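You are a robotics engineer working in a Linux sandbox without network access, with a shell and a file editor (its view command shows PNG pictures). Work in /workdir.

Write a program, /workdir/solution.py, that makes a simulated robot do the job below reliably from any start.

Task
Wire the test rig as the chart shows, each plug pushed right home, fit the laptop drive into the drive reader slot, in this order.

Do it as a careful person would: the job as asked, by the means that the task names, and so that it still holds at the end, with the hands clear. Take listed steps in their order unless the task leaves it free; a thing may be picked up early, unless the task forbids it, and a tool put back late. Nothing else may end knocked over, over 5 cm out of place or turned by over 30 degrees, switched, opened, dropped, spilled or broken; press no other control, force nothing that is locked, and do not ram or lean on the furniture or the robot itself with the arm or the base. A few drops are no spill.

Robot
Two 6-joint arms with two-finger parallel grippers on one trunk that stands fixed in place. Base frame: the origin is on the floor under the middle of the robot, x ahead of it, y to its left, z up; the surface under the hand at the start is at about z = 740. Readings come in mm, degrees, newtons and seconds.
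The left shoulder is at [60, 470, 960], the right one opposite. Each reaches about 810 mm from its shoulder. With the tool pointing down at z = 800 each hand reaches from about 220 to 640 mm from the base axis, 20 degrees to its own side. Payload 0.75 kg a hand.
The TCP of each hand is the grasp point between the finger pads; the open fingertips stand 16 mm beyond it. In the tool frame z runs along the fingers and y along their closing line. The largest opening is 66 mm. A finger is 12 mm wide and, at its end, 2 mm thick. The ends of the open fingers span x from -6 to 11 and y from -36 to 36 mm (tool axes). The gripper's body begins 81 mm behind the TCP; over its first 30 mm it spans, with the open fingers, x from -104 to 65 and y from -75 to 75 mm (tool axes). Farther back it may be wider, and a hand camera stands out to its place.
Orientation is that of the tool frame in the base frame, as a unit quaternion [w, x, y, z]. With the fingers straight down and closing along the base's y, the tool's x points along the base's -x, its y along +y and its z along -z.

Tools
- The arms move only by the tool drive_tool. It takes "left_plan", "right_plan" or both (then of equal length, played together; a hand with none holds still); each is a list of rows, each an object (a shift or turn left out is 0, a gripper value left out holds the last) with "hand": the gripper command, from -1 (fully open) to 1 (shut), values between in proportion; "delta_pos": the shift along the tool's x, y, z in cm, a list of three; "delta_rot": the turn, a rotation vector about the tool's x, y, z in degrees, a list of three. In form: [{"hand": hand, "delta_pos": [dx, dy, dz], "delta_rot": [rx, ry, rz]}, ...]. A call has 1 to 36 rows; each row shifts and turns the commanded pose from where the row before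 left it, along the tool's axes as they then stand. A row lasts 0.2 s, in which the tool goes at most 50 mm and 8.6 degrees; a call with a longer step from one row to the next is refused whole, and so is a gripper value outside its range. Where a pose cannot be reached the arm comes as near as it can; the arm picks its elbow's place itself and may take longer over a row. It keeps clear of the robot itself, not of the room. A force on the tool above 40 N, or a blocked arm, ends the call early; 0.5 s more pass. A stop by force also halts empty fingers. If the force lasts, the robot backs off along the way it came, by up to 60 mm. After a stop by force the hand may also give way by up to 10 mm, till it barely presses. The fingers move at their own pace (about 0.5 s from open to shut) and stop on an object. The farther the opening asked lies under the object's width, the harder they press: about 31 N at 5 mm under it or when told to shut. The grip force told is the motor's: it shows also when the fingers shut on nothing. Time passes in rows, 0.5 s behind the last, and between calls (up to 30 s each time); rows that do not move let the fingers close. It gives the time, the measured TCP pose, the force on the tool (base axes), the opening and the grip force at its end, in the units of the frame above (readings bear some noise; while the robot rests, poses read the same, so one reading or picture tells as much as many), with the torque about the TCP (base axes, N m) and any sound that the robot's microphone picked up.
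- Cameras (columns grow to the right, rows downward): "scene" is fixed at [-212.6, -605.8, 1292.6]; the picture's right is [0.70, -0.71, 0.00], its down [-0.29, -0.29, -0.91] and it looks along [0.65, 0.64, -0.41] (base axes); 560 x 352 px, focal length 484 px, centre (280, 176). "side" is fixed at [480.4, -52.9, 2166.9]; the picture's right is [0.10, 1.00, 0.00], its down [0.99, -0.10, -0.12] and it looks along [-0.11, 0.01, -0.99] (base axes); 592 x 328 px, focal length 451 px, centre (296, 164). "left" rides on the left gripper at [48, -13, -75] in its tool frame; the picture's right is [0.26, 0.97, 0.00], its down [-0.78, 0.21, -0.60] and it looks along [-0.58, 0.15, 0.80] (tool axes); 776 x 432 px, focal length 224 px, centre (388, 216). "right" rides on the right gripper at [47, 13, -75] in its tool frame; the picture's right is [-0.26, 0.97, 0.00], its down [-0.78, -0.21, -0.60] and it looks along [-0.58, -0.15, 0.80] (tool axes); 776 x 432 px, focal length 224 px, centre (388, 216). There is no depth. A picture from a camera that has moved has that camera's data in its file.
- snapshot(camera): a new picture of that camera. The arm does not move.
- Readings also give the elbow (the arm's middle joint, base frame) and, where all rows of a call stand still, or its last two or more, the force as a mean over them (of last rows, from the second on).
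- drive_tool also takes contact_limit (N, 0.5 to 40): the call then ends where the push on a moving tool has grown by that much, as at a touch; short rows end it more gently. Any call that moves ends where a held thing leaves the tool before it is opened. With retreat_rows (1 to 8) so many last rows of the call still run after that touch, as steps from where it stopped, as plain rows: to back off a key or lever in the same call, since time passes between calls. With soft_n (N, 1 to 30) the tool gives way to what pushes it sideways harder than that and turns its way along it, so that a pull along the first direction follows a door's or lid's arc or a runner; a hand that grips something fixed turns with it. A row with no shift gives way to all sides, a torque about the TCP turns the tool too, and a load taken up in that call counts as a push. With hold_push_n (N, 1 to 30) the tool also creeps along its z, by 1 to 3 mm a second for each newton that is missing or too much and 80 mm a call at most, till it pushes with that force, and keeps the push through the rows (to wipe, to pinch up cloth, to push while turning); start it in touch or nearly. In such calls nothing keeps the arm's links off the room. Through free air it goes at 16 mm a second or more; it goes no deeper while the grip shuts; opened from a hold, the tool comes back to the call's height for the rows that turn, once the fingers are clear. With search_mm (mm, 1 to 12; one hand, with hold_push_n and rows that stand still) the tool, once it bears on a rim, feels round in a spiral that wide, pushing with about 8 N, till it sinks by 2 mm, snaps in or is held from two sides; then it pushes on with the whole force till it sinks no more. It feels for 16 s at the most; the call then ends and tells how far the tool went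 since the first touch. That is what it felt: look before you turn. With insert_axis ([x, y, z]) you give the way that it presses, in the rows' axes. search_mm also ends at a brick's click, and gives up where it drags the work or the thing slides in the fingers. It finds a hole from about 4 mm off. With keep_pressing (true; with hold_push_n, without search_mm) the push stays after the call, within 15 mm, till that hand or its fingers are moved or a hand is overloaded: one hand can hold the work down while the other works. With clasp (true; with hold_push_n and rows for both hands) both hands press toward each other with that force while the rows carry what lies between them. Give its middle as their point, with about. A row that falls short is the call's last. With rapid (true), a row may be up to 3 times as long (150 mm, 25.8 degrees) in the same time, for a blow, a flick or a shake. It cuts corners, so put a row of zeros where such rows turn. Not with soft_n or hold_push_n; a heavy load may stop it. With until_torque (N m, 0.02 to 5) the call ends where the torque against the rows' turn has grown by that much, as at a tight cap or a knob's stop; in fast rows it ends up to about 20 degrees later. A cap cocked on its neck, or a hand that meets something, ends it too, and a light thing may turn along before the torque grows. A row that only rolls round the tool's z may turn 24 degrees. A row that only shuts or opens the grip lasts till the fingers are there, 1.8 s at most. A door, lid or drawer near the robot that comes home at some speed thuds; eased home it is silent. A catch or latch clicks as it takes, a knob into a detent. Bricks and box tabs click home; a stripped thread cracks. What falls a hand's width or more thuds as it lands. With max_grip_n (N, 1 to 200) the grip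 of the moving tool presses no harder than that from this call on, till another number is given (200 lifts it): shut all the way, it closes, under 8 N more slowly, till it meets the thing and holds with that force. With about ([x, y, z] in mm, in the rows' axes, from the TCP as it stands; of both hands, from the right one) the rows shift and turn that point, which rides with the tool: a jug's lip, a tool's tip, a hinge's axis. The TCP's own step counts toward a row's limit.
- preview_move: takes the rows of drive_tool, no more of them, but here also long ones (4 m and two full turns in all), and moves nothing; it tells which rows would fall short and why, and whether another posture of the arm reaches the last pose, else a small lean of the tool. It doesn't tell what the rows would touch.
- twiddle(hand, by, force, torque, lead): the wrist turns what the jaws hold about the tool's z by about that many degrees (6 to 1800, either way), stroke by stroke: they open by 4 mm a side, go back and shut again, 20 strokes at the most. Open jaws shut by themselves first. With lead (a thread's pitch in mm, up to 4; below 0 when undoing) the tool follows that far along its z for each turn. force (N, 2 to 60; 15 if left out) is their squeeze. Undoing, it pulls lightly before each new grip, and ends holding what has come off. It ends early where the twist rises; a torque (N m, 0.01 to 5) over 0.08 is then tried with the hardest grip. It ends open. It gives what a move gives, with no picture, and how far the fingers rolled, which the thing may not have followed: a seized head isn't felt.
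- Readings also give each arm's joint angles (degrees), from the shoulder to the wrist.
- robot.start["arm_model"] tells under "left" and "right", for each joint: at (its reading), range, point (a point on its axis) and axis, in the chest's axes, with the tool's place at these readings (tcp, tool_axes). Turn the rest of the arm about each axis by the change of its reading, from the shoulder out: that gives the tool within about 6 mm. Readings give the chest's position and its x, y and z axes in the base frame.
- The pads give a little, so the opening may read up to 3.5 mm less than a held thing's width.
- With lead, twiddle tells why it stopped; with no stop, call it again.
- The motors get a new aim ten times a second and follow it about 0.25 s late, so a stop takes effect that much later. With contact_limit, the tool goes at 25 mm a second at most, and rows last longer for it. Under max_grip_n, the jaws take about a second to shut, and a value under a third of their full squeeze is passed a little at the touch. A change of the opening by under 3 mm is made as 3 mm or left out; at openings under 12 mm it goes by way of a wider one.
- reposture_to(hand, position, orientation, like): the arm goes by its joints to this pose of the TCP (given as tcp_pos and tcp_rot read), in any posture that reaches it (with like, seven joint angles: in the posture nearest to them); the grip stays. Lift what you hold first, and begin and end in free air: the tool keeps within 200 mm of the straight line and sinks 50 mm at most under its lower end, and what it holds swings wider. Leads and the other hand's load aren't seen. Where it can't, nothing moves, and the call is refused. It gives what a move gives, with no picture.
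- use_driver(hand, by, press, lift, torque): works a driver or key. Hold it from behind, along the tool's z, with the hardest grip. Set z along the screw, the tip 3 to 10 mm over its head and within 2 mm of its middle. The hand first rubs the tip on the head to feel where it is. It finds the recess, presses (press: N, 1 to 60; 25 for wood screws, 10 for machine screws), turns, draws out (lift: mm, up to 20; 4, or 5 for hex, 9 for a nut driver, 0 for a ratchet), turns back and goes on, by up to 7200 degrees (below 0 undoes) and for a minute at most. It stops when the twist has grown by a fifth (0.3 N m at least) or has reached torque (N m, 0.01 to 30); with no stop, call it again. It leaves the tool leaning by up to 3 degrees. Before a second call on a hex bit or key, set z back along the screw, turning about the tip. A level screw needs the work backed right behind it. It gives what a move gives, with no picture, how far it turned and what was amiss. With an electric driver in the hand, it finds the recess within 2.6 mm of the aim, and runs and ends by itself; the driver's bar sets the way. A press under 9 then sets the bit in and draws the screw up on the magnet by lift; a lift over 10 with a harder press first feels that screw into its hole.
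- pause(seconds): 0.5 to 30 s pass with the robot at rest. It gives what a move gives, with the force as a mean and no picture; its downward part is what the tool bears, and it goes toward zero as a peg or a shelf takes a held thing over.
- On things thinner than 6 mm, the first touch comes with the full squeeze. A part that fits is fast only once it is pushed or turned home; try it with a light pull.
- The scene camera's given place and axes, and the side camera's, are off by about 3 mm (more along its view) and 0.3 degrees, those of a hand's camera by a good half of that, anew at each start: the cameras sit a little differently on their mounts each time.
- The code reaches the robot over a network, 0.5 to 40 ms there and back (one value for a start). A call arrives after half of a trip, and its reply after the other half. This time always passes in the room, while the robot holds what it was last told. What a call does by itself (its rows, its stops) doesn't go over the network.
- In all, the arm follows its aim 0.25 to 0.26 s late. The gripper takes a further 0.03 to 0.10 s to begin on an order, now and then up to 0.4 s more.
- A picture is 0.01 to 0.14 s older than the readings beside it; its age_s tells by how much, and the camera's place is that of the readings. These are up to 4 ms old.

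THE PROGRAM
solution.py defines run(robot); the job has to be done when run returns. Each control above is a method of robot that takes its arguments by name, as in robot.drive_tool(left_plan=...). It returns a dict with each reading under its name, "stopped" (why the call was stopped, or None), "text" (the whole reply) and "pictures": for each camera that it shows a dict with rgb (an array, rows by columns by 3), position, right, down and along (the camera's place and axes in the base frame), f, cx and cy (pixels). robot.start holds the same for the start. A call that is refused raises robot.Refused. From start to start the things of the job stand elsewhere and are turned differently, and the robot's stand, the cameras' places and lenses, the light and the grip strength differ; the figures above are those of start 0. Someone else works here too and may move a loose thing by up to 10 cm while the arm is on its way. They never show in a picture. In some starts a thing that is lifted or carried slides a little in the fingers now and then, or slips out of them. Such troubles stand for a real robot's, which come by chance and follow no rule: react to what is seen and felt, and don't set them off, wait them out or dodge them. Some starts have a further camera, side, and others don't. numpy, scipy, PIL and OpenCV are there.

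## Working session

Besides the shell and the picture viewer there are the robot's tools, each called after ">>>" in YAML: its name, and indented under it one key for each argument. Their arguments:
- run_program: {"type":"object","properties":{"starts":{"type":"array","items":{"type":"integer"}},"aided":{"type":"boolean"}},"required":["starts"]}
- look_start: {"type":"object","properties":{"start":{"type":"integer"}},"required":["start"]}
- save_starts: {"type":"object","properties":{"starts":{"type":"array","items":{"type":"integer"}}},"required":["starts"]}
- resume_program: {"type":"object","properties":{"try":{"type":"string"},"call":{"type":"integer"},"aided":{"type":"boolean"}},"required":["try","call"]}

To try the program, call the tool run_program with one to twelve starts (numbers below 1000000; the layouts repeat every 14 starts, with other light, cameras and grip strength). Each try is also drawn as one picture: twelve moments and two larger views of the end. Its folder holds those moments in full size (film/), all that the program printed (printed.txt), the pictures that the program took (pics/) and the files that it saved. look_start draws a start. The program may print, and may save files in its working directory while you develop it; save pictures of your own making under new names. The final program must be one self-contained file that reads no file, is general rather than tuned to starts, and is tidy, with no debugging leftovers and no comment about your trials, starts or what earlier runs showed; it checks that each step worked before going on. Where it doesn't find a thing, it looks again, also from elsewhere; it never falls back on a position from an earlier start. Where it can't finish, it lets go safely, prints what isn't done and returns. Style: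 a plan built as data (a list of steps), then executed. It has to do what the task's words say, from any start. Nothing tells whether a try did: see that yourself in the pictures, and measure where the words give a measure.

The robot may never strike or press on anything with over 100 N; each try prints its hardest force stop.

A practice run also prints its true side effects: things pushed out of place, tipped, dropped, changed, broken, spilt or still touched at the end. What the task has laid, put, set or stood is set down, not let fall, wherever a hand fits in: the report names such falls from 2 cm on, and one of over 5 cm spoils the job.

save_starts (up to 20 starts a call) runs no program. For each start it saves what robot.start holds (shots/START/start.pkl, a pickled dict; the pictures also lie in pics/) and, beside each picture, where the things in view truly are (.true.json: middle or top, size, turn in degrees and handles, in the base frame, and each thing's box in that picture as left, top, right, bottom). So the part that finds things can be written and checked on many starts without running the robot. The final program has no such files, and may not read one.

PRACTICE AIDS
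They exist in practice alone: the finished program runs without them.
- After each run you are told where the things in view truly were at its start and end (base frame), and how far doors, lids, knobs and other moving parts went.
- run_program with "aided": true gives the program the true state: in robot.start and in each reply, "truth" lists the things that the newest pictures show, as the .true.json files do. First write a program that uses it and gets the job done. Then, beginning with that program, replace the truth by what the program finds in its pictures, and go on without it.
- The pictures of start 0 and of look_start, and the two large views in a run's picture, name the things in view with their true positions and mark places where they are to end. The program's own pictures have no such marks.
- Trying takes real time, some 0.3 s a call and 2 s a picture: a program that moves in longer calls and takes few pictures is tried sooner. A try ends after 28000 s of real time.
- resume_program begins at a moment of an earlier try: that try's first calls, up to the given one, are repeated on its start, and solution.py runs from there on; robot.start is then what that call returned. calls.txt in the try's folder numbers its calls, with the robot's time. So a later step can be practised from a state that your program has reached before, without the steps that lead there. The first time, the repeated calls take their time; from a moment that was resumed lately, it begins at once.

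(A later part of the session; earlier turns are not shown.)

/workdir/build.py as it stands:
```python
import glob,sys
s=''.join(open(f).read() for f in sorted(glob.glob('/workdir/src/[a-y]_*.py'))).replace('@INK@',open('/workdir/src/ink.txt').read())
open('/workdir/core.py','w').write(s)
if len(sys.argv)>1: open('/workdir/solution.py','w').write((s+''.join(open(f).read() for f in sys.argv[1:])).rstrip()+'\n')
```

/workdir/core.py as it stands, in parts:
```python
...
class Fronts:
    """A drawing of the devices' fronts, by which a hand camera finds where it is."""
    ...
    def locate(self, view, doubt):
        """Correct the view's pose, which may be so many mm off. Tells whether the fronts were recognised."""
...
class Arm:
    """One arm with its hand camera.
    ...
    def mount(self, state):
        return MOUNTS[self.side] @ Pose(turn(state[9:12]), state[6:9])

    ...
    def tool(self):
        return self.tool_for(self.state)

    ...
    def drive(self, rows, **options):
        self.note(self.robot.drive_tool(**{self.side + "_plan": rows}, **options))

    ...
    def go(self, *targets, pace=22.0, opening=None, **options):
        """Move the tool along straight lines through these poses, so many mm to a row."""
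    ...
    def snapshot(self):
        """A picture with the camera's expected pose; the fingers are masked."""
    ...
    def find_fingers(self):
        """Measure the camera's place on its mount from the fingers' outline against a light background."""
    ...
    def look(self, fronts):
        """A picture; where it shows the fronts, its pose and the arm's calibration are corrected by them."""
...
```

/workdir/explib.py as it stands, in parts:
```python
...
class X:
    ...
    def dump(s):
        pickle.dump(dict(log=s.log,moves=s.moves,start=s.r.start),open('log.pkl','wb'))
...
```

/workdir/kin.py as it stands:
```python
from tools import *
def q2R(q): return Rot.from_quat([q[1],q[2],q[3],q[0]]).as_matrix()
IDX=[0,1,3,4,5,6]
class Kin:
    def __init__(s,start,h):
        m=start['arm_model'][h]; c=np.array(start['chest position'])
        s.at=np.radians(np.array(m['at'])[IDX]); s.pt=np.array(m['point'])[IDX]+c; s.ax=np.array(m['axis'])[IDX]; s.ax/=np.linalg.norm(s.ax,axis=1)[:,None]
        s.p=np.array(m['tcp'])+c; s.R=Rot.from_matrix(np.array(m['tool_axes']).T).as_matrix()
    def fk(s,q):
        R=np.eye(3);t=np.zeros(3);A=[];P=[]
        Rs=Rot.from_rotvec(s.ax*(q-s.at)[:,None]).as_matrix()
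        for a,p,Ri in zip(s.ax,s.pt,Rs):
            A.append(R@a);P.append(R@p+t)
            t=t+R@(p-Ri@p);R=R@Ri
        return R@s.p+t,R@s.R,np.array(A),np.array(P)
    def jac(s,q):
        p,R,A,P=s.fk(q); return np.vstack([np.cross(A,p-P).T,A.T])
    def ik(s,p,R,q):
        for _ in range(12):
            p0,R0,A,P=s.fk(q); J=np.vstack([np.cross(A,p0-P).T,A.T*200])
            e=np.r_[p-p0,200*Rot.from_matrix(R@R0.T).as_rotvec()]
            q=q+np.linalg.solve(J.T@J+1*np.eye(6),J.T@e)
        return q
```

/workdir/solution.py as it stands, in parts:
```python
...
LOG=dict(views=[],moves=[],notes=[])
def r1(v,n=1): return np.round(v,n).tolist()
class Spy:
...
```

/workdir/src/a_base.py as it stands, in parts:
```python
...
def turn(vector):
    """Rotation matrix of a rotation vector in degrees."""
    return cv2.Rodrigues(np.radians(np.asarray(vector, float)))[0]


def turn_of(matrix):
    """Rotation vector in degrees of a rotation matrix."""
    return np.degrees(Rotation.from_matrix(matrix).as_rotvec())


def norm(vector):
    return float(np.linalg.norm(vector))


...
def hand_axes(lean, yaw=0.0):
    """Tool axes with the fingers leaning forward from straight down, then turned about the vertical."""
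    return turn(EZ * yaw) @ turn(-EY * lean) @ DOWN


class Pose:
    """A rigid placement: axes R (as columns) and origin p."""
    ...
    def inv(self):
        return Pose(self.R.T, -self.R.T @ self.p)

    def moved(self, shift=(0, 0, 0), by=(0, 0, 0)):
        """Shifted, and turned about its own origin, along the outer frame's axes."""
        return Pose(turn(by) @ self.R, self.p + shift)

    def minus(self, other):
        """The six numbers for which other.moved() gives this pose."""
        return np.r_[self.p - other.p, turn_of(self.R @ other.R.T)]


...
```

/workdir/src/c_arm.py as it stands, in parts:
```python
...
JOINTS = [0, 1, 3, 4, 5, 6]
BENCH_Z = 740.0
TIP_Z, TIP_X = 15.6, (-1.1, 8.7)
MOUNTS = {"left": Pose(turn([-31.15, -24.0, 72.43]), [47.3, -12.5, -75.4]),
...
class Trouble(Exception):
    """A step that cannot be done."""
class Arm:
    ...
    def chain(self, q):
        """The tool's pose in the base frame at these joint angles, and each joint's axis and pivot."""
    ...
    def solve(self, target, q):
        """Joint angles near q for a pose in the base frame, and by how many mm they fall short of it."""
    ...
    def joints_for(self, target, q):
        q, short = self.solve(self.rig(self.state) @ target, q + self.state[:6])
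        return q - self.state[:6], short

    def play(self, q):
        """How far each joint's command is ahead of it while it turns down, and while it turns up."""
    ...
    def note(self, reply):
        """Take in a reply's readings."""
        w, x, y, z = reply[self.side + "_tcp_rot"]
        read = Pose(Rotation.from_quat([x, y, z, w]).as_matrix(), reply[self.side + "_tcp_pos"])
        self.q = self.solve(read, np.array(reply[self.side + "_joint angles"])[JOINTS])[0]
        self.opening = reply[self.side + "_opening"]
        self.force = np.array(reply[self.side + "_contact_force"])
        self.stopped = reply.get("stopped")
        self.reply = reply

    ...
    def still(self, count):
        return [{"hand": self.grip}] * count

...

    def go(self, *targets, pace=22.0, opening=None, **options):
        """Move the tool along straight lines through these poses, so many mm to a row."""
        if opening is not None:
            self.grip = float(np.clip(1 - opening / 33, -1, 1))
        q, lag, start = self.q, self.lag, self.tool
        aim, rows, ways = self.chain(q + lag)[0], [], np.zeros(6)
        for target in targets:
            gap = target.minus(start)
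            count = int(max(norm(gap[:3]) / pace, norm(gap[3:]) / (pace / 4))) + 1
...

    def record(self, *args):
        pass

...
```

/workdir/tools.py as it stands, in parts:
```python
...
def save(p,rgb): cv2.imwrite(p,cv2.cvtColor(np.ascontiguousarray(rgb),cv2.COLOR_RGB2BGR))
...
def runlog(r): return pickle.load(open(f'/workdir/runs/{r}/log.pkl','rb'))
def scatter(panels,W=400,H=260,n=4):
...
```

```bash
cd /workdir; sed -n 60,90p runs/005_start4/solution.py 2>/dev/null || ls runs/005_start4; cat > tmp/m2.py <<'E'
import sys; sys.path.insert(0,'/workdir')
from kin import *
np.set_printoptions(precision=2,suppress=True,linewidth=200)
L=runlog('005_start4'); h='right'; K=Kin(L['start'],h)
M=[m for m in L['moves'] if m['h']==h]
prev=None
for i,m in enumerate(M[8:75]):
    r=m['r']; q0=np.radians(np.array(r[h+'_joint angles'])[IDX]); q=K.ik(np.array(r[h+'_tcp_pos']),q2R(r[h+'_tcp_rot']),q0); qc=K.ik(m['p'],m['R'],q0)
    if prev is not None: print(i,np.degrees(qc-prev[0]),np.degrees(q-prev[1]),'e',np.degrees(qc-q))
    prev=qc,q
E
python tmp/m2.py
```

```text
            for k in range(30):
                d=np.clip(d+rng.normal(size=6)*[.6,.6,.6,1,1,1]*(1 if k%6 else 2)*(.4 if k%3==2 else 1),[-2,-2,-2,-4,-4,-4],[2,2,2,4,4,4])
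                p,R,_,_=K.fk(q0+np.radians(d)); x.move(h,p,R,**q); x.moves[-1]['tag']='id'
                if k%5==0: x.snap(h,'id'); x.last=robot.pause(seconds=1); x.moves[-1]['later']={a:b for a,b in x.last.items() if a!='pictures'}
        x.move(h,[350,sg*330,1000],ori(30),**q)
    x.dump()
1 [ -3.33  12.81  -1.46 -12.07 -10.15  11.3 ] [ -3.91  12.76  -1.39 -11.45 -10.32  10.13] e [ 0.15  0.97 -0.74 -0.41  0.06  0.65]
2 [-0.11  0.13 -0.44  1.89 -0.19  1.59] [-0.09  0.07 -0.61  2.67 -0.04  0.79] e [ 0.13  1.03 -0.56 -1.18 -0.1   1.45]
3 [ 0.28 -0.65  0.08  1.22 -1.13 -0.56] [ 0.09  0.12 -0.12  0.28 -1.34  0.43] e [ 0.32  0.26 -0.37 -0.24  0.12  0.46]
4 [-0.18 -0.36  0.23  0.52  0.32  0.1 ] [ 0.02 -0.01 -0.04  0.87  0.21  0.01] e [ 0.12 -0.09 -0.09 -0.59  0.23  0.54]
5 [-0.03  0.14 -0.44  0.76  1.05  0.93] [ 0.03 -0.06  0.02  0.57  1.09  1.03] e [ 0.06  0.11 -0.55 -0.4   0.19  0.45]
6 [-0.32  0.05 -0.1  -0.    0.18 -1.88] [-0.37  0.03 -0.19  0.6   0.14 -2.14] e [ 0.11  0.12 -0.47 -1.01  0.24  0.7 ]
7 [ 0.1   0.45  0.16  0.    0.01 -0.79] [ 0.08  0.01 -0.03 -0.29  0.13 -0.64] e [ 0.12  0.56 -0.27 -0.71  0.12  0.56]
8 [-1.87 -1.5  -0.15 -0.    1.38 -0.68] [-1.51  0.06 -0.15 -0.03  1.4  -0.3 ] e [-0.24 -0.99 -0.27 -0.69  0.09  0.18]
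9 [ 0.57 -0.17 -0.42  0.   -0.91 -2.73] [ 0.39 -0.1  -0.58  0.02 -0.22 -2.52] e [-0.06 -1.06 -0.11 -0.71 -0.6  -0.03]
10 [-0.25  0.02 -0.2  -0.14 -0.13 -0.57] [-0.13  0.06 -0.19 -0.03 -0.4  -0.73] e [-0.18 -1.09 -0.12 -0.82 -0.33  0.13]
11 [-0.32 -0.28  0.    0.14  0.37 -0.08] [-0.54 -0.36  0.16  0.19 -0.19 -0.92] e [ 0.04 -1.01 -0.27 -0.86  0.24  0.97]
12 [-0.    0.42  1.14  0.    0.31  1.86] [ 0.24  0.03  0.55 -0.48  0.87  2.78] e [-0.2  -0.61  0.31 -0.38 -0.32  0.05]
13 [ 0.   -0.07 -0.34 -0.21  0.87 -0.57] [-0.14 -0.11  0.16 -0.37 -0.01 -0.64] e [-0.06 -0.58 -0.19 -0.22  0.56  0.13]
14 [ 0.01 -1.24  0.15  0.21 -0.49  1.46] [-0.1  -0.62 -0.06  0.91  0.03  0.54] e [ 0.05 -1.2   0.02 -0.92  0.04  1.05]
15 [ 0.43  0.27  1.03 -0.   -0.3  -0.68] [ 0.47 -0.04  0.75 -0.65 -0.11  0.34] e [ 0.01 -0.89  0.3  -0.28 -0.15  0.02]
16 [-0.2   0.11 -0.08  0.    0.74 -0.09] [-0.15  0.    0.09  0.31  0.63 -0.44] e [-0.04 -0.78  0.13 -0.58 -0.04  0.38]
17 [-0.2   1.01 -1.13 -0.45  0.95 -0.91] [-0.19 -0.   -0.65 -0.34  0.67 -0.76] e [-0.05  0.24 -0.34 -0.69  0.24  0.23]
18 [-0.05 -0.21  0.4   0.14  0.4   0.6 ] [-0.25 -0.02 -0.04  0.25  0.18 -0.04] e [ 0.16  0.05  0.09 -0.81  0.47  0.87]
19 [ 0.01  0.27 -0.17 -0.57 -0.71 -0.65] [ 0.02  0.    0.03 -0.74 -0.22  0.24] e [ 0.14  0.32 -0.11 -0.64 -0.03 -0.02]
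20 [-0.01  1.24  0.21 -1.2  -2.14 -1.02] [ 0.11  0.95  0.08 -1.44 -2.12 -0.89] e [ 0.03  0.6   0.02 -0.4  -0.04 -0.15]
21 [ 0.   -0.34 -0.86 -0.48  1.02  0.  ] [ 0.08  0.01 -0.74  0.37  1.08 -1.  ] e [-0.05  0.25 -0.09 -1.25 -0.11  0.85]
22 [-0.   -0.51  0.04 -0.3  -0.83  0.04] [ 0.05  0.04 -0.03 -0.74 -0.51  0.47] e [-0.1  -0.3  -0.02 -0.81 -0.44  0.42]
23 [ 1.09  0.07  0.7  -0.07 -2.16  0.49] [ 0.91 -0.01 -0.06  0.51 -2.03 -0.2 ] e [ 0.08 -0.22  0.74 -1.38 -0.56  1.12]
24 [-0.25 -0.88  0.47  0.29 -0.53  0.87] [-0.03 -0.06  0.69 -0.72 -0.92  1.66] e [-0.14 -1.03  0.52 -0.37 -0.17  0.33]
25 [-0.21  0.15 -0.23  0.21 -0.44  0.6 ] [-0.01  0.03 -0.06  0.11 -0.15  1.  ] e [-0.34 -0.91  0.36 -0.27 -0.45 -0.07]
26 [ 0.31  1.72 -0.99 -0.95  1.68 -1.99] [ 0.16 -0.05  0.   -1.34  1.09 -1.68] e [-0.19  0.86 -0.63  0.12  0.14 -0.39]
27 [-0.64  0.62  0.28  0.98 -0.31  0.56] [-0.52  0.53 -0.19  2.56  0.02 -1.06] e [-0.31  0.95 -0.16 -1.46 -0.19  1.24]
28 [-0.18 -0.33 -0.41 -0.22 -0.22 -0.25] [-0.38  0.1  -0.33 -0.64 -0.11  0.3 ] e [-0.11  0.53 -0.23 -1.04 -0.3   0.69]
29 [-0.12 -1.2  -0.22  0.29 -0.58 -0.31] [-0.22 -0.01 -0.06  0.14 -0.92 -0.35] e [-0.02 -0.66 -0.39 -0.89  0.04  0.73]
30 [ 0.    1.21 -0.    1.68  1.56  0.27] [-0.02  0.04 -0.12  1.09  1.74  0.71] e [ 0.    0.52 -0.27 -0.29 -0.14  0.29]
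31 [0.   0.03 0.   0.1  0.   0.21] [-0.01 -0.02  0.05 -0.26 -0.14  0.37] e [ 0.01  0.57 -0.32  0.07  0.    0.13]
32 [ 16.84  15.18 -26.74   6.7   16.88   3.46] [ 16.59  15.75 -27.67   6.9   16.93   3.34] e [ 0.26  0.    0.61 -0.13 -0.04  0.26]
33 [ 0.9   1.98 -1.13  2.24 -1.45 -2.14] [ 0.81  1.79 -0.79  2.24 -1.27 -2.15] e [ 0.35  0.19  0.28 -0.13 -0.22  0.27]
34 [-0.37 -0.59  0.59  0.92  1.27 -0.03] [-0.07  0.08  0.04  0.92  1.26 -0.06] e [ 0.05 -0.48  0.83 -0.13 -0.21  0.31]
35 [ 0.07 -0.14 -0.28  0.18  0.11 -0.44] [-0.08  0.03  0.02  0.3   0.12 -0.66] e [ 0.2  -0.65  0.53 -0.25 -0.23  0.52]
36 [ 0.35 -1.05 -0.11 -0.63 -0.53 -1.08] [ 0.33 -0.05  0.   -0.65 -0.19 -0.83] e [ 0.22 -1.64  0.42 -0.23 -0.57  0.27]
37 [ 0.57  0.34  0.71  0.13 -1.3  -0.38] [ 0.55 -0.05  0.89 -0.   -1.69 -0.17] e [ 0.23 -1.24  0.23 -0.09 -0.18  0.06]
38 [-0.29  0.11  0.29  0.13 -0.25 -0.15] [-0.05  0.    0.36 -0.   -0.46 -0.11] e [-0.   -1.14  0.16  0.04  0.03  0.01]
39 [ 0.23 -1.75  0.16  0.37 -1.12 -0.13] [-0.01 -1.14  0.05  0.86 -0.88 -0.52] e [ 0.24 -1.75  0.28 -0.46 -0.21  0.41]
40 [ 0.09 -0.5  -0.5   0.76  0.2   1.66] [ 0.19 -0.47 -0.01  0.11  0.19  1.74] e [ 0.15 -1.79 -0.22  0.2  -0.2   0.32]
41 [-0.24 -0.42  0.22  0.06 -0.3  -0.6 ] [-0.01 -0.53 -0.05  0.49  0.   -0.12] e [-0.08 -1.68  0.05 -0.24 -0.51 -0.15]
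42 [-0.04  0.   -0.22 -2.21 -0.27 -1.06] [-0.13 -0.07  0.08 -1.78 -0.46 -1.58] e [-0.   -1.6  -0.24 -0.67 -0.32  0.37]
43 [-0.16  0.89 -0.18  0.74 -0.23  0.  ] [-0.05  0.02 -0.1  -0.02 -0.26  0.26] e [-0.11 -0.74 -0.33  0.09 -0.3   0.11]
44 [-0.37  0.24 -0.02  0.63  0.    0.  ] [-0.23 -0.07 -0.11  1.06  0.09  0.02] e [-0.26 -0.43 -0.24 -0.34 -0.4   0.09]
45 [ 0.04  1.64  1.81 -1.39  0.   -0.  ] [-0.08  0.43  1.31 -1.61 -0.17  0.04] e [-0.13  0.78  0.26 -0.11 -0.23  0.05]
46 [ 0.77 -0.08 -0.42 -0.1  -0.    0.  ] [ 0.47  0.06 -0.02 -0.02 -0.06 -0.08] e [ 0.18  0.64 -0.13 -0.19 -0.17  0.13]
47 [ 0.21  0.08  0.02 -0.42  0.21  0.69] [ 0.27  0.11 -0.08 -0.3   0.18  0.45] e [ 0.11  0.61 -0.03 -0.32 -0.13  0.37]
48 [-0.77 -0.02 -0.29  0.31 -0.04 -0.2 ] [-0.5  -0.05  0.01  0.04  0.01 -0.06] e [-0.15  0.63 -0.34 -0.05 -0.18  0.23]
49 [-0.56 -0.04 -0.4  -0.2  -0.12  0.6 ] [-0.63  0.13 -0.61  0.26  0.1   0.12] e [-0.08  0.46 -0.13 -0.51 -0.41  0.71]
50 [-0.15 -0.09  0.24 -0.11 -0.06  0.32] [-0.04  0.06 -0.1  -0.15 -0.04  0.43] e [-0.2   0.31  0.21 -0.47 -0.42  0.6 ]
51 [ 0.26  0.04  0.2  -2.59  0.82  2.55] [-0.   -0.07  0.12 -2.9   0.4   2.98] e [ 0.07  0.42  0.29 -0.16 -0.    0.18]
52 [ 0.32 -0.96  0.14 -0.95 -0.27  0.08] [ 0.36  0.08 -0.15 -0.41  0.31 -0.28] e [ 0.03 -0.63  0.58 -0.7  -0.58  0.54]
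53 [-0.3   0.31 -0.03  0.3   0.24  0.52] [-0.12  0.    0.28 -0.46 -0.04  0.88] e [-0.15 -0.32  0.27  0.06 -0.3   0.18]
54 [ 0.69 -0.91  0.   -2.   -0.48  0.68] [ 0.5  -0.06  0.06 -2.02 -0.47  0.93] e [ 0.04 -1.16  0.22  0.07 -0.32 -0.07]
55 [ 0.51  0.75 -0.25  0.29  0.06  1.23] [ 0.39 -0.05  0.14  0.67 -0.19  0.56] e [ 0.16 -0.36 -0.17 -0.31 -0.06  0.6 ]
56 [ 0.   -0.09  0.77 -0.01 -0.16  0.23] [ 0.01  0.01  0.63 -0.74 -0.4   1.17] e [ 0.15 -0.47 -0.02  0.42  0.18 -0.35]
57 [-0.    0.62 -0.82  2.89  0.05  1.29] [-0.01  0.02 -0.39  3.27  0.35  0.59] e [ 0.16  0.13 -0.44  0.04 -0.13  0.35]
58 [ 0.   -0.78 -0.6  -1.02  0.23  0.  ] [ 0.11 -0.01 -0.59 -0.47  0.25 -0.09] e [ 0.05 -0.63 -0.46 -0.51 -0.15  0.44]
59 [-0.   -0.2   0.1   0.55 -0.48 -0.09] [ 0.09  0.02 -0.22 -0.21  0.04  0.54] e [-0.04 -0.85 -0.14  0.25 -0.67 -0.19]
60 [ 0.   -0.09 -0.13  1.75  1.27  0.09] [-0.   -0.02 -0.04  1.93  0.72 -0.07] e [-0.03 -0.92 -0.23  0.07 -0.12 -0.03]
61 [-0.47  1.34  0.21 -0.59 -0.35 -0.5 ] [-0.31 -0.03  0.07 -0.73 -0.09  0.02] e [-0.19  0.44 -0.1   0.21 -0.38 -0.56]
62 [ 0.47  0.05  0.01 -0.87  0.29 -0.43] [-0.01 -0.05  0.12 -0.35 -0.23 -1.11] e [ 0.29  0.54 -0.2  -0.3   0.14  0.12]
63 [  3.4   10.79 -22.01   5.61  13.77  -5.82] [  3.75  10.86 -22.01   5.08  14.1   -5.63] e [-0.06  0.47 -0.2   0.23 -0.19 -0.08]
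64 [-1.37  0.13 -0.71  1.46  2.34 -3.65] [-1.39  0.07 -0.48  1.61  1.85 -3.53] e [-0.04  0.53 -0.44  0.08  0.31 -0.2 ]
65 [-0.09 -0.95 -0.04  0.9  -1.38  1.79] [-0.04  0.03 -0.37  1.09 -0.24  1.03] e [-0.1  -0.45 -0.11 -0.11 -0.83  0.56]
66 [-0.08 -0.29 -0.03  0.31 -0.56 -0.01] [-0.1  -0.01 -0.02  0.25 -1.    0.47] e [-0.07 -0.72 -0.12 -0.05 -0.38  0.09]
```

```bash
cd /workdir; cat > e2.py <<'E'
def run(robot):
    robot=Spy(robot)
    try: body(robot)
    finally: dump(robot)
def body(robot):
    np.set_printoptions(precision=2,suppress=True,linewidth=200)
    fronts=Fronts(); arm=Arm(robot,'right')
    arm.go(Pose(hand_axes(72),[-110,-10,330])); arm.find_fingers()
    arm.go(Pose(hand_axes(50),[-80,-10,130])); arm.look(fronts)
    arm.go(Pose(hand_axes(35),[-60,120,60])); v0=arm.look(fronts)
    print(robot.preview_move(right_plan=[{'delta_pos':[0,0,0.1]}])['text'])
    def step(tag,rows,**kw):
        t=arm.tool; q=arm.q; c=arm.tool@arm.mount(arm.state)
        a=arm.snapshot(); fronts.locate(a,3)
        arm.drive(rows,**kw); b=arm.snapshot(); fronts.locate(b,3)
        mi=arm.mount(arm.state).inv
        print(tag,'dq',arm.q-q,'read',(t.inv@arm.tool).minus(Pose()),'seen',((a.pose@mi).inv@(b.pose@mi)).minus(Pose()))
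    for k in range(3): step('still',[{}]*3)
    for k in range(4): step('tiny',[{'delta_pos':[0,.001,0]}]+[{}]*2)
    for k in range(5): step('y.5',[{'delta_pos':[0,.05,0]}]+[{}]*2)
    for k in range(5): step('-y.5slow',[{'delta_pos':[0,-.01,0]}]*5+[{}]*2)
    for k in range(4): step('y5 and back',[{'delta_pos':[0,.5,0]},{},{'delta_pos':[0,-.5,0]}]+[{}]*2)
    for k in range(4): step('y5 and slowly back',[{'delta_pos':[0,.5,0]},{}]+[{'delta_pos':[0,-.05,0]}]*10+[{}]*2)
    for k in range(4): step('roll',[{'delta_rot':[0,0,.5]}]+[{}]*2)
E
python build.py src/x_dbg.txt e2.py; python -c "import solution"
```

```text
(no output)
```

>>> run_program:
  starts: [0]
  aided: true

```text
start 0: the program ran to its end; ended at 61 s after 94 calls; force stops 0; side effects: none; picture: runs/007_start0/film.png
truly, at the start (base frame, mm): black video lead middle [388.0, 305.0, 743.0]; black plug middle [475.0, 318.0, 745.0], turned -113.0 degrees; black plug middle [439.0, 233.0, 745.0], turned -113.0 degrees; red power lead middle [358.0, 151.0, 743.0]; red plug middle [446.0, 156.0, 746.0], turned -118.0 degrees; red plug middle [403.0, 75.0, 746.0], turned -118.0 degrees; blue usb lead middle [376.0, -166.0, 743.0]; blue plug middle [457.0, -129.0, 745.0], turned -94.0 degrees; blue plug middle [446.0, -215.0, 745.0], turned -94.0 degrees; green network lead middle [381.0, -209.0, 744.0]; green plug middle [466.0, -179.0, 746.0], turned -100.0 degrees; green plug middle [447.0, -269.0, 746.0], turned -100.0 degrees; laptop drive middle [448.0, -382.0, 795.0], turned -103.0 degrees; drive reader slot top [541.0, -195.0, 811.0], turned -90.0 degrees; drive holder middle [448.0, -382.0, 753.0], turned -103.0 degrees; wiring chart middle [696.0, 26.0, 873.0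], turned -94.0 degrees
truly, at the end (base frame, mm): black video lead middle [388.0, 305.0, 743.0]; black plug middle [475.0, 318.0, 745.0], turned -113.0 degrees; black plug middle [439.0, 233.0, 745.0], turned -113.0 degrees; red power lead middle [358.0, 151.0, 743.0]; red plug middle [446.0, 156.0, 746.0], turned -118.0 degrees; red plug middle [403.0, 75.0, 746.0], turned -118.0 degrees; blue usb lead middle [376.0, -166.0, 743.0]; blue plug middle [457.0, -129.0, 745.0], turned -94.0 degrees; blue plug middle [446.0, -215.0, 745.0], turned -94.0 degrees; green network lead middle [381.0, -209.0, 744.0]; green plug middle [466.0, -179.0, 746.0], turned -100.0 degrees; green plug middle [447.0, -269.0, 746.0], turned -100.0 degrees; laptop drive middle [448.0, -382.0, 795.0], turned -103.0 degrees; drive reader slot top [541.0, -195.0, 811.0], turned -90.0 degrees; wiring chart middle [696.0, 26.0, 873.0], turned -94.0 degrees; drive holder middle [448.0, -382.0, 753.0], turned -103.0 degrees
6 -0.07  0.03 -0.02]
y.5 dq [ 0.01  0.01 -0.05  0.03  0.03 -0.03] read [-0.06  0.2  -0.08  0.   -0.    0.  ] seen [-0.08  0.22 -0.02 -0.01  0.    0.  ]
-y.5slow dq [ 0.02  0.03 -0.03  0.    0.02  0.02] read [ 0.14  0.2   0.02 -0.   -0.    0.  ] seen [ 0.11  0.16  0.03 -0.    0.01  0.03]
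-y.5slow dq [-0.    0.02  0.   -0.02 -0.02  0.03] read [ 0.12  0.    0.16 -0.    0.   -0.  ] seen [ 0.07  0.01  0.07  0.01  0.06 -0.01]
-y.5slow dq [ 0.03  0.05 -0.05 -0.01  0.13 -0.  ] read [ 0.18 -0.1   0.1   0.11 -0.01 -0.03] seen [ 0.27 -0.05  0.15  0.02 -0.02 -0.02]
-y.5slow dq [-0.05 -0.04  0.25 -0.15 -0.32  0.09] read [ 0.53 -0.38  0.51 -0.15  0.01 -0.08] seen [ 0.33 -0.27  0.22  0.04  0.01 -0.07]
-y.5slow dq [-0.04  0.04 -0.02  0.19  0.05 -0.31] read [ 0.37 -0.42  0.36  0.08  0.14 -0.14] seen [ 0.44 -0.34  0.29  0.04  0.01 -0.04]
y5 and back dq [ 0.11 -0.05  0.19 -0.33 -0.05  0.4 ] read [ 0.62  0.05 -0.34 -0.01 -0.14 -0.  ] seen [ 0.91 -0.07  0.08  0.03  0.02 -0.11]
y5 and back dq [ 0.04  0.09 -0.04  0.15  0.13  0.02] read [ 1.   -0.21  0.39  0.15  0.13  0.08] seen [ 0.72 -0.16  0.23  0.01 -0.04  0.04]
y5 and back dq [-0.   -0.03 -0.33  0.1  -0.04 -0.03] read [-1.9   1.88 -0.98 -0.29 -0.14  0.22] seen [-1.93  1.8  -1.   -0.18 -0.06  0.3 ]
y5 and back dq [ 0.08  0.07 -0.12  0.03  0.19 -0.01] read [ 0.28  0.3  -0.1   0.11 -0.01 -0.03] seen [ 0.22  0.24 -0.13  0.08  0.03 -0.12]
y5 and slowly back dq [-0.05  0.03  0.15 -0.09 -0.08 -0.03] read [ 0.53 -0.89  0.74  0.07  0.03 -0.15] seen [ 0.64 -0.84  0.79  0.08  0.08 -0.09]
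y5 and slowly back dq [-0.06 -0.02  0.28 -0.25 -0.25  0.14] read [ 0.55 -0.87  0.73 -0.04 -0.02 -0.12] seen [ 0.74 -0.72  0.7   0.07 -0.03 -0.12]
y5 and slowly back dq [ 0.06  0.11 -0.27  0.31  0.4  -0.22] read [ 0.26  0.06 -0.08  0.26  0.12  0.05] seen [ 0.23  0.14 -0.09  0.04  0.04  0.04]
y5 and slowly back dq [-0.01 -0.04  0.13 -0.06 -0.21  0.  ] read [ 0.3   0.11  0.05 -0.14  0.01 -0.08] seen [ 0.25  0.13  0.02 -0.   -0.01 -0.1 ]
roll dq [-0.06 -0.    0.06 -0.04 -0.05  0.48] read [-0.12 -0.5   0.34  0.02  0.    0.47] seen [-0.21 -0.38 -0.1   0.11  0.32  0.55]
roll dq [ 0.02  0.01 -0.   -0.01  0.02  0.5 ] read [ 0.14  0.    0.02  0.02 -0.    0.47] seen [-0.01 -0.15  0.04  0.02  0.15  0.48]
roll dq [ 0.03  0.05 -0.05 -0.01  0.15  0.47] read [ 0.17 -0.2   0.1   0.13 -0.01  0.44] seen [ 0.16 -0.18  0.15  0.   -0.04  0.45]
roll dq [-0.01 -0.    0.03 -0.02 -0.    0.49] read [ 0.05 -0.2   0.08  0.02 -0.    0.47] seen [ 0.27 -0.2   0.2  -0.05 -0.16  0.42]
```

```bash
cd /workdir; head -20 runs/007_start0/printed.txt
```

```text
every row is in reach
still dq [-0.   -0.02  0.08 -0.24 -0.23  0.02] read [-0.27  0.43  0.08 -0.19 -0.13 -0.19] seen [-0.04  0.25  0.08 -0.07 -0.03 -0.09]
still dq [ 0.02  0.03 -0.01 -0.02 -0.01  0.04] read [ 0.2  0.1  0.1 -0.   0.  -0. ] seen [ 0.21  0.06  0.11 -0.   -0.01 -0.02]
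still dq [ 0.01  0.01  0.02 -0.03 -0.02  0.04] read [ 0.2  0.   0.1 -0.   0.  -0. ] seen [ 0.2   0.04  0.1  -0.01 -0.01 -0.02]
tiny dq [ 0.04  0.01  0.08 -0.07 -0.07  0.01] read [ 0.57  0.11  0.09 -0.04  0.   -0.11] seen [ 0.09  0.06  0.06 -0.    0.1  -0.01]
tiny dq [ 0.01  0.01  0.02 -0.03 -0.02  0.04] read [ 0.2  0.   0.1 -0.   0.  -0. ] seen [ 0.21  0.06  0.12  0.   -0.04 -0.02]
tiny dq [ 0.05  0.08 -0.13  0.03  0.21  0.07] read [ 0.11  0.1   0.02  0.14 -0.01  0.08] seen [ 0.15  0.03  0.09  0.    0.01 -0.02]
tiny dq [ 0.01  0.01  0.02 -0.03 -0.02  0.04] read [ 0.2  0.   0.1 -0.   0.  -0. ] seen [ 0.13  0.04  0.07 -0.01  0.03 -0.01]
y.5 dq [-0.02  0.01 -0.07  0.05 -0.   -0.2 ] read [-0.35  0.19  0.01 -0.03  0.   -0.11] seen [ 0.08  0.06  0.07 -0.    0.07 -0.01]
y.5 dq [ 0.02  0.03 -0.01 -0.02 -0.01  0.04] read [ 0.2  0.1  0.1 -0.   0.  -0. ] seen [ 0.28  0.07  0.14 -0.   -0.16 -0.01]
y.5 dq [ 0.02  0.02 -0.01 -0.01  0.    0.02] read [ 0.14  0.1   0.02 -0.   -0.    0.  ] seen [ 0.12  0.08  0.05 -0.01 -0.01 -0.02]
y.5 dq [ 0.12 -0.    0.05 -0.03 -0.08  0.18] read [ 0.86  0.81 -0.37 -0.11  0.    0.03] seen [ 0.72  0.91 -0.46 -0.07  0.03 -0.02]
y.5 dq [ 0.01  0.01 -0.05  0.03  0.03 -0.03] read [-0.06  0.2  -0.08  0.   -0.    0.  ] seen [-0.08  0.22 -0.02 -0.01  0.    0.  ]
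-y.5slow dq [ 0.02  0.03 -0.03  0.    0.02  0.02] read [ 0.14  0.2   0.02 -0.   -0.    0.  ] seen [ 0.11  0.16  0.03 -0.    0.01  0.03]
-y.5slow dq [-0.    0.02  0.   -0.02 -0.02  0.03] read [ 0.12  0.    0.16 -0.    0.   -0.  ] seen [ 0.07  0.01  0.07  0.01  0.06 -0.01]
-y.5slow dq [ 0.03  0.05 -0.05 -0.01  0.13 -0.  ] read [ 0.18 -0.1   0.1   0.11 -0.01 -0.03] seen [ 0.27 -0.05  0.15  0.02 -0.02 -0.02]
-y.5slow dq [-0.05 -0.04  0.25 -0.15 -0.32  0.09] read [ 0.53 -0.38  0.51 -0.15  0.01 -0.08] seen [ 0.33 -0.27  0.22  0.04  0.01 -0.07]
-y.5slow dq [-0.04  0.04 -0.02  0.19  0.05 -0.31] read [ 0.37 -0.42  0.36  0.08  0.14 -0.14] seen [ 0.44 -0.34  0.29  0.04  0.01 -0.04]
y5 and back dq [ 0.11 -0.05  0.19 -0.33 -0.05  0.4 ] read [ 0.62  0.05 -0.34 -0.01 -0.14 -0.  ] seen [ 0.91 -0.07  0.08  0.03  0.02 -0.11]
y5 and back dq [ 0.04  0.09 -0.04  0.15  0.13  0.02] read [ 1.   -0.21  0.39  0.15  0.13  0.08] seen [ 0.72 -0.16  0.23  0.01 -0.04  0.04]
```

```bash
cd /workdir; cat > tmp/m2.py <<'E'
import sys; sys.path.insert(0,'/workdir')
from kin import *
np.set_printoptions(precision=1,suppress=True,linewidth=200)
L=runlog('005_start4'); h='right'; K=Kin(L['start'],h)
M=[m for m in L['moves'] if m['h']==h]
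prev=None
for i,m in enumerate(M[8:41]):
    r=m['r']; q=np.radians(np.array(r[h+'_joint angles'])[IDX]); qc=K.ik(m['p'],m['R'],q); qi=K.ik(np.array(r[h+'_tcp_pos']),q2R(r[h+'_tcp_rot']),q)
    if prev is not None: print(i,np.degrees(qc-prev[0]),np.degrees(q-prev[1]),'e',np.degrees(qc-q),np.degrees(qi-q))
    prev=qc,q
print(np.degrees(q))
E
python tmp/m2.py
```

```text
1 [ -3.3  12.8  -1.5 -12.1 -10.1  11.3] [ -3.9  12.7  -1.3 -11.7 -10.5  10.3] e [ 0.1  1.  -0.7 -0.4  0.   0.7] [-0.   0.1  0.   0.  -0.   0. ]
2 [-0.1  0.1 -0.4  1.9 -0.2  1.6] [ 0.   0.2 -0.6  2.4  0.   1.2] e [ 0.   1.  -0.6 -0.9 -0.2  1.1] [-0.1 -0.1  0.   0.3 -0.1 -0.4]
3 [ 0.3 -0.7  0.1  1.2 -1.1 -0.6] [ 0.   0.  -0.1  0.6 -1.3  0.1] e [ 0.3  0.3 -0.4 -0.3 -0.   0.4] [-0.   0.1 -0.  -0.  -0.1 -0.1]
4 [-0.2 -0.4  0.2  0.5  0.3  0.1] [0.  0.  0.  0.7 0.1 0. ] e [ 0.1 -0.  -0.2 -0.5  0.2  0.5] [ 0.   0.1 -0.1  0.1 -0.  -0. ]
5 [-0.   0.1 -0.4  0.8  1.   0.9] [ 0.   0.  -0.1  0.8  1.1  0.9] e [ 0.1  0.1 -0.5 -0.5  0.2  0.5] [ 0.   0.   0.1 -0.1 -0.   0.1]
6 [-0.3  0.  -0.1 -0.   0.2 -1.9] [-0.3  0.  -0.1  0.3  0.2 -1.8] e [ 0.1  0.2 -0.5 -0.8  0.1  0.5] [-0.   0.  -0.   0.2 -0.1 -0.3]
7 [ 0.1  0.5  0.2  0.   0.  -0.8] [ 0.1  0.  -0.1 -0.1  0.1 -1. ] e [ 0.1  0.6 -0.2 -0.7  0.1  0.7] [-0.1  0.   0.   0.  -0.1  0.1]
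8 [-1.9 -1.5 -0.2 -0.   1.4 -0.7] [-1.6  0.  -0.1  0.2  1.3 -0.4] e [-0.2 -0.9 -0.3 -0.9  0.1  0.4] [ 0.   0.1 -0.  -0.2  0.   0.2]
9 [ 0.6 -0.2 -0.4  0.  -0.9 -2.7] [ 0.5  0.  -0.6 -0.1 -0.1 -2.4] e [-0.1 -1.1 -0.1 -0.8 -0.7  0.1] [-0.1  0.   0.  -0.1 -0.1  0.1]
10 [-0.3  0.  -0.2 -0.1 -0.1 -0.6] [-0.2  0.  -0.1 -0.3 -0.5 -0.5] e [-0.2 -1.  -0.2 -0.6 -0.3 -0. ] [ 0.   0.1 -0.1  0.2  0.  -0.1]
11 [-0.3 -0.3  0.   0.1  0.4 -0.1] [-0.5 -0.3  0.   0.5  0.  -1.1] e [ 0.  -1.  -0.2 -1.   0.1  1. ] [-0.   0.   0.1 -0.1 -0.2  0. ]
12 [-0.   0.4  1.1  0.   0.3  1.9] [ 0.2  0.   0.7 -0.6  0.6  2.8] e [-0.2 -0.6  0.2 -0.4 -0.2  0.1] [-0.   0.  -0.1 -0.   0.1  0. ]
13 [ 0.  -0.1 -0.3 -0.2  0.9 -0.6] [-0.1  0.   0.1 -0.5  0.2 -0.4] e [-0.1 -0.7 -0.2 -0.1  0.4 -0.1] [-0.  -0.1 -0.   0.1 -0.1 -0.2]
14 [ 0.  -1.2  0.2  0.2 -0.5  1.5] [-0.1 -0.7  0.   0.9  0.   0.5] e [ 0.  -1.2 -0.  -0.8 -0.   0.9] [-0.  -0.  -0.1  0.1 -0.1 -0.2]
15 [ 0.4  0.3  1.  -0.  -0.3 -0.7] [ 0.4 -0.1  0.7 -0.5 -0.3  0.1] e [ 0.  -0.8  0.3 -0.3 -0.   0.1] [ 0.   0.1 -0.  -0.   0.1  0. ]
16 [-0.2  0.1 -0.1  0.   0.7 -0.1] [-0.1  0.   0.2  0.1  0.7 -0.2] e [-0.1 -0.7  0.  -0.4 -0.   0.2] [-0.   0.1 -0.1  0.2  0.  -0.2]
17 [-0.2  1.  -1.1 -0.5  1.  -0.9] [-0.2  0.  -0.7 -0.3  0.6 -0.8] e [-0.1  0.3 -0.4 -0.6  0.3  0.1] [-0.   0.1 -0.1  0.1  0.1 -0.2]
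18 [-0.  -0.2  0.4  0.1  0.4  0.6] [-0.2  0.  -0.1  0.2  0.2 -0.1] e [ 0.1  0.1  0.1 -0.6  0.5  0.8] [-0.1  0.  -0.   0.2  0.1 -0.1]
19 [ 0.   0.3 -0.2 -0.6 -0.7 -0.6] [ 0.   0.   0.  -0.6 -0.2  0.1] e [ 0.1  0.4 -0.1 -0.6  0.   0. ] [-0.   0.   0.   0.1  0.1  0. ]
20 [-0.   1.2  0.2 -1.2 -2.1 -1. ] [ 0.1  1.   0.  -1.1 -2.  -1.2] e [-0.   0.6  0.1 -0.7 -0.1  0.2] [-0.  -0.   0.1 -0.3 -0.1  0.3]
21 [ 0.  -0.3 -0.9 -0.5  1.   0. ] [ 0.   0.  -0.6  0.1  0.9 -0.7] e [-0.   0.2 -0.2 -1.3  0.   0.9] [ 0.1 -0.  -0.1 -0.   0.1  0. ]
22 [-0.  -0.5  0.  -0.3 -0.8  0. ] [ 0.1  0.  -0.1 -0.6 -0.3  0.4] e [-0.1 -0.3 -0.  -1.  -0.5  0.5] [ 0.   0.   0.  -0.2 -0.1  0.1]
23 [ 1.1  0.1  0.7 -0.1 -2.2  0.5] [ 0.9  0.   0.   0.3 -2.1  0. ] e [ 0.1 -0.2  0.7 -1.3 -0.6  1. ] [ 0.   0.  -0.1  0.1 -0.  -0.1]
24 [-0.3 -0.9  0.5  0.3 -0.5  0.9] [ 0.   0.   0.7 -0.8 -0.9  1.6] e [-0.2 -1.1  0.5 -0.2 -0.2  0.3] [-0.  -0.  -0.1  0.1 -0.  -0. ]
25 [-0.2  0.2 -0.2  0.2 -0.4  0.6] [ 0.  -0.1  0.   0.1 -0.3  1.1] e [-0.4 -0.8  0.2 -0.1 -0.3 -0.2] [-0.   0.1 -0.1  0.1  0.1 -0.1]
26 [ 0.3  1.7 -1.  -1.   1.7 -2. ] [ 0.1  0.  -0.1 -1.2  1.2 -1.8] e [-0.2  0.9 -0.7  0.1  0.1 -0.4] [ 0.  0. -0. -0. -0. -0.]
27 [-0.6  0.6  0.3  1.  -0.3  0.6] [-0.4  0.6 -0.2  2.2  0.  -0.7] e [-0.4  0.9 -0.2 -1.1 -0.2  0.9] [-0.1 -0.  -0.   0.4  0.  -0.4]
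28 [-0.2 -0.3 -0.4 -0.2 -0.2 -0.3] [-0.4  0.  -0.3 -0.2 -0.1 -0.2] e [-0.2  0.6 -0.3 -1.1 -0.3  0.8] [-0.1  0.1 -0.  -0.1  0.   0.1]
29 [-0.1 -1.2 -0.2  0.3 -0.6 -0.3] [-0.3  0.  -0.1  0.2 -0.9 -0.4] e [-0.  -0.6 -0.4 -1.   0.   0.9] [ 0.   0.1 -0.  -0.1 -0.   0.2]
30 [ 0.   1.2 -0.   1.7  1.6  0.3] [ 0.   0.  -0.1  1.   1.6  0.8] e [-0.   0.6 -0.3 -0.4 -0.   0.4] [-0.   0.1 -0.  -0.1  0.1  0.1]
31 [0.  0.  0.  0.1 0.  0.2] [ 0.   0.   0.  -0.1  0.   0.3] e [-0.   0.6 -0.3 -0.2 -0.   0.3] [-0.   0.1  0.  -0.2 -0.   0.2]
32 [ 16.8  15.2 -26.7   6.7  16.9   3.5] [ 16.6  15.8 -27.7   6.7  17.    3.4] e [ 0.2  0.   0.7 -0.2 -0.1  0.4] [-0.   0.   0.  -0.  -0.1  0.1]
[ 53.6  33.3  91.7 -37.   42.   78.9]
```

```bash
cd /workdir; cat > e2.py <<'E'
def run(robot):
    robot=Spy(robot)
    try: body(robot)
    finally: dump(robot)
def body(robot):
    np.set_printoptions(precision=2,suppress=True,linewidth=200)
    fronts=Fronts(); arm=Arm(robot,'right')
    arm.go(Pose(hand_axes(35),[-60,120,60]))
    D=[]
    def step(tag,rows,**kw):
        arm.drive(rows,**kw); r=arm.reply; D.append((tag,rows,r['right_tcp_pos'],r['right_tcp_rot'],r['right_joint angles'],r['right_contact_force']))
    for ax,st,n in((1,.04,20),(1,-.04,20),(1,.15,8),(1,-.15,8),(0,.1,24),(0,-.1,24)):
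        d=[0,0,0]; d[ax]=st
        for k in range(n): step((ax,st),[{'delta_pos':d},{}])
    LOG['D']=D
E
python build.py src/x_dbg.txt e2.py; python -c "import solution"
```

```text
(no output)
```

>>> run_program:
  starts: [0]
  aided: true

```text
start 0: the program ran to its end; ended at 102 s after 105 calls; force stops 0; side effects: none; picture: runs/008_start0/film.png
truly, at the start (base frame, mm): black video lead middle [388.0, 305.0, 743.0]; black plug middle [475.0, 318.0, 745.0], turned -113.0 degrees; black plug middle [439.0, 233.0, 745.0], turned -113.0 degrees; red power lead middle [358.0, 151.0, 743.0]; red plug middle [446.0, 156.0, 746.0], turned -118.0 degrees; red plug middle [403.0, 75.0, 746.0], turned -118.0 degrees; blue usb lead middle [376.0, -166.0, 743.0]; blue plug middle [457.0, -129.0, 745.0], turned -94.0 degrees; blue plug middle [446.0, -215.0, 745.0], turned -94.0 degrees; green network lead middle [381.0, -209.0, 744.0]; green plug middle [466.0, -179.0, 746.0], turned -100.0 degrees; green plug middle [447.0, -269.0, 746.0], turned -100.0 degrees; laptop drive middle [448.0, -382.0, 795.0], turned -103.0 degrees; drive reader slot top [541.0, -195.0, 811.0], turned -90.0 degrees; drive holder middle [448.0, -382.0, 753.0], turned -103.0 degrees; wiring chart middle [696.0, 26.0, 873.0], turned -94.0 degrees
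truly, at the end (base frame, mm): black video lead middle [388.0, 305.0, 743.0]; black plug middle [475.0, 318.0, 745.0], turned -113.0 degrees; black plug middle [439.0, 233.0, 745.0], turned -113.0 degrees; red power lead middle [358.0, 151.0, 743.0]; red plug middle [446.0, 156.0, 746.0], turned -118.0 degrees; red plug middle [403.0, 75.0, 746.0], turned -118.0 degrees; blue usb lead middle [376.0, -166.0, 743.0]; blue plug middle [457.0, -129.0, 745.0], turned -94.0 degrees; blue plug middle [446.0, -215.0, 745.0], turned -94.0 degrees; green network lead middle [381.0, -209.0, 744.0]; green plug middle [466.0, -179.0, 746.0], turned -100.0 degrees; green plug middle [447.0, -269.0, 746.0], turned -100.0 degrees; laptop drive middle [448.0, -382.0, 795.0], turned -103.0 degrees; drive reader slot top [541.0, -195.0, 811.0], turned -90.0 degrees; wiring chart middle [696.0, 26.0, 873.0], turned -94.0 degrees; drive holder middle [448.0, -382.0, 753.0], turned -103.0 degrees
```

```bash
cd /workdir; cat > tmp/m3.py <<'E'
import sys; sys.path.insert(0,'/workdir')
from kin import *
np.set_printoptions(precision=1,suppress=True,linewidth=200)
L=runlog('008_start0'); D=L['D']; K=Kin(L['start'],'right')
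R=q2R(D[0][3]); P=np.array([d[2] for d in D]); P=(P-P[0])@R; C=np.cumsum([d[1][0]['delta_pos'] for d in D],0)*10; C-=C[0]
Q=np.array([d[4] for d in D])[:,IDX]
QC=np.array([np.degrees(K.ik(np.array(D[0][2])+R@c,R,np.radians(Q[0]))) for c in C])
t=np.arange(len(D))
save('tmp/f.png',scatter([('xyz'[k],[(t,P[:,k]),(t,C[:,k])]) for k in range(3)]+[('q%d'%k,[(t,Q[:,k]-Q[0,k]),(t,QC[:,k]-QC[0,k])]) for k in range(6)],W=520,H=300,n=3))
E
python tmp/m3.py
```

```text
(no output)
```

View /workdir/tmp/f.png

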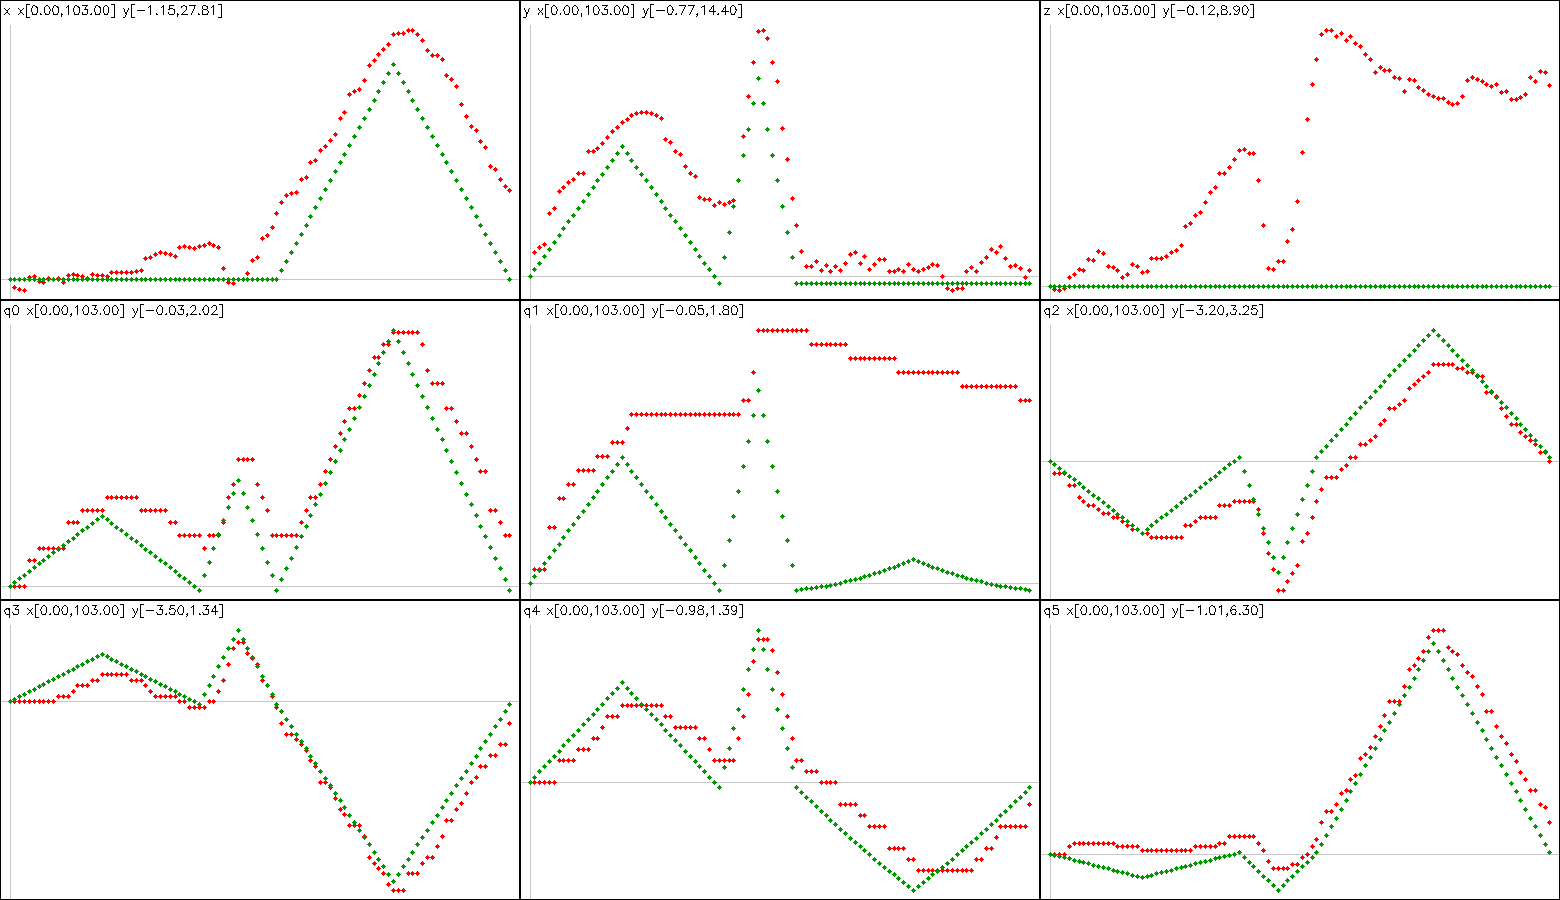

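```bash
cd /workdir; python - <<'E'
s=open('src/c_arm.py').read()
a=s.index('    def go(self'); b=s.index('    def record(')
s=s[:a]+'''    def go(self, *targets, pace=25.0, opening=None, **options):
        """Move the tool along straight lines through these poses, so many mm to a row, easing in at the end."""
        if opening is not None:
            self.grip = float(np.clip(1 - opening / 33, -1, 1))
        q, lag, pose = self.q, self.lag, self.tool
        aim, rows, ways = self.chain(q + lag)[0], [], np.zeros(6)
        for target in targets:
            left = np.inf
            while left > 0:
                gap = target.minus(pose)
                length = max(norm(gap[:3]), 4 * norm(gap[3:]), 1e-6)
                stride = min(pace, max(0.35 * length, 1.0) if target is targets[-1] else pace)
                left, gap = length - stride, gap * min(1, stride / length)
                pose = pose.moved(gap[:3], gap[3:])
                wanted, short = self.joints_for(pose, q)
                if short > 2:
                    raise Trouble(f"the {self.side} arm cannot reach there")
                low, high = self.play(wanted)
                moves = np.abs(wanted - q) > 0.03
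                ways = np.where(moves, np.sign(wanted - q), ways)
                lag = np.where(ways > 0, high, np.where(ways < 0, low, np.clip(lag, low, high)))
                q = np.where(moves, wanted, q)
                step = aim.inv @ self.chain(q + lag)[0]
                parts = int(max(norm(step.p), 4 * norm(turn_of(step.R))) / np.clip(1.5 * stride, FINE, 32)) + 1
                piece = turn_of(step.R) / parts
                rows += [{"hand": self.grip, "delta_pos": (turn(-piece * k) @ step.p / parts / 10).tolist(),
                          "delta_rot": piece.tolist()} for k in range(parts)]
                aim = aim @ step
        rows += self.still(1)
        before, planned = self.q, q + lag
        for k in range(0, len(rows), 36):
            self.drive(rows[k:k + 36], **options)
            if self.stopped:
                break
        low, high = self.play(self.q)
        turned = ways * (self.q - before) > 0.06
        self.lag = np.clip(np.where(turned, lag, planned - self.q), low - 0.3, high + 0.3)
        self.record(before, q, planned, ways)

'''+s[b:]
s=s.replace('''        self.q = self.solve(read, np.array(reply[self.side + "_joint angles"])[JOINTS])[0]
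''','''        q = np.array(reply[self.side + "_joint angles"])[JOINTS]
        pose, axes, pivots = self.chain(q)
        J = np.vstack([np.radians(np.cross(axes, pose.p - pivots)).T, axes.T])
        self.q = q + np.linalg.solve(J.T @ J + np.eye(6), J.T @ read.minus(pose))
''').replace("BENCH_Z = 740.0","BENCH_Z = 740.0\nFINE = 3.0")
open('src/c_arm.py','w').write(s)
E
cat > e2.py <<'E'
def run(robot):
    robot=Spy(robot)
    try: body(robot)
    finally: dump(robot)
def body(robot):
    global FINE
    rng=np.random.default_rng(0)
    arm=Arm(robot,'right'); E={}
    for k in range(24):
        FINE=(2.,5.)[k%2]
        T=Pose(hand_axes(35,rng.uniform(-20,20)),[rng.uniform(-120,-60),rng.uniform(-50,230),rng.uniform(60,90)]); robot.tag='settle'
        arm.go(T); o=[T.minus(arm.tool)]
        for _ in range(3): arm.go(T,pace=6); o.append(T.minus(arm.tool))
        E.setdefault(FINE,[]).append(o)
    for f in E: print(f,r1(np.sqrt((np.array(E[f])**2).mean(0))))
E
python build.py src/x_dbg.txt e2.py; python -c "import solution"
```

```text
(no output)
```

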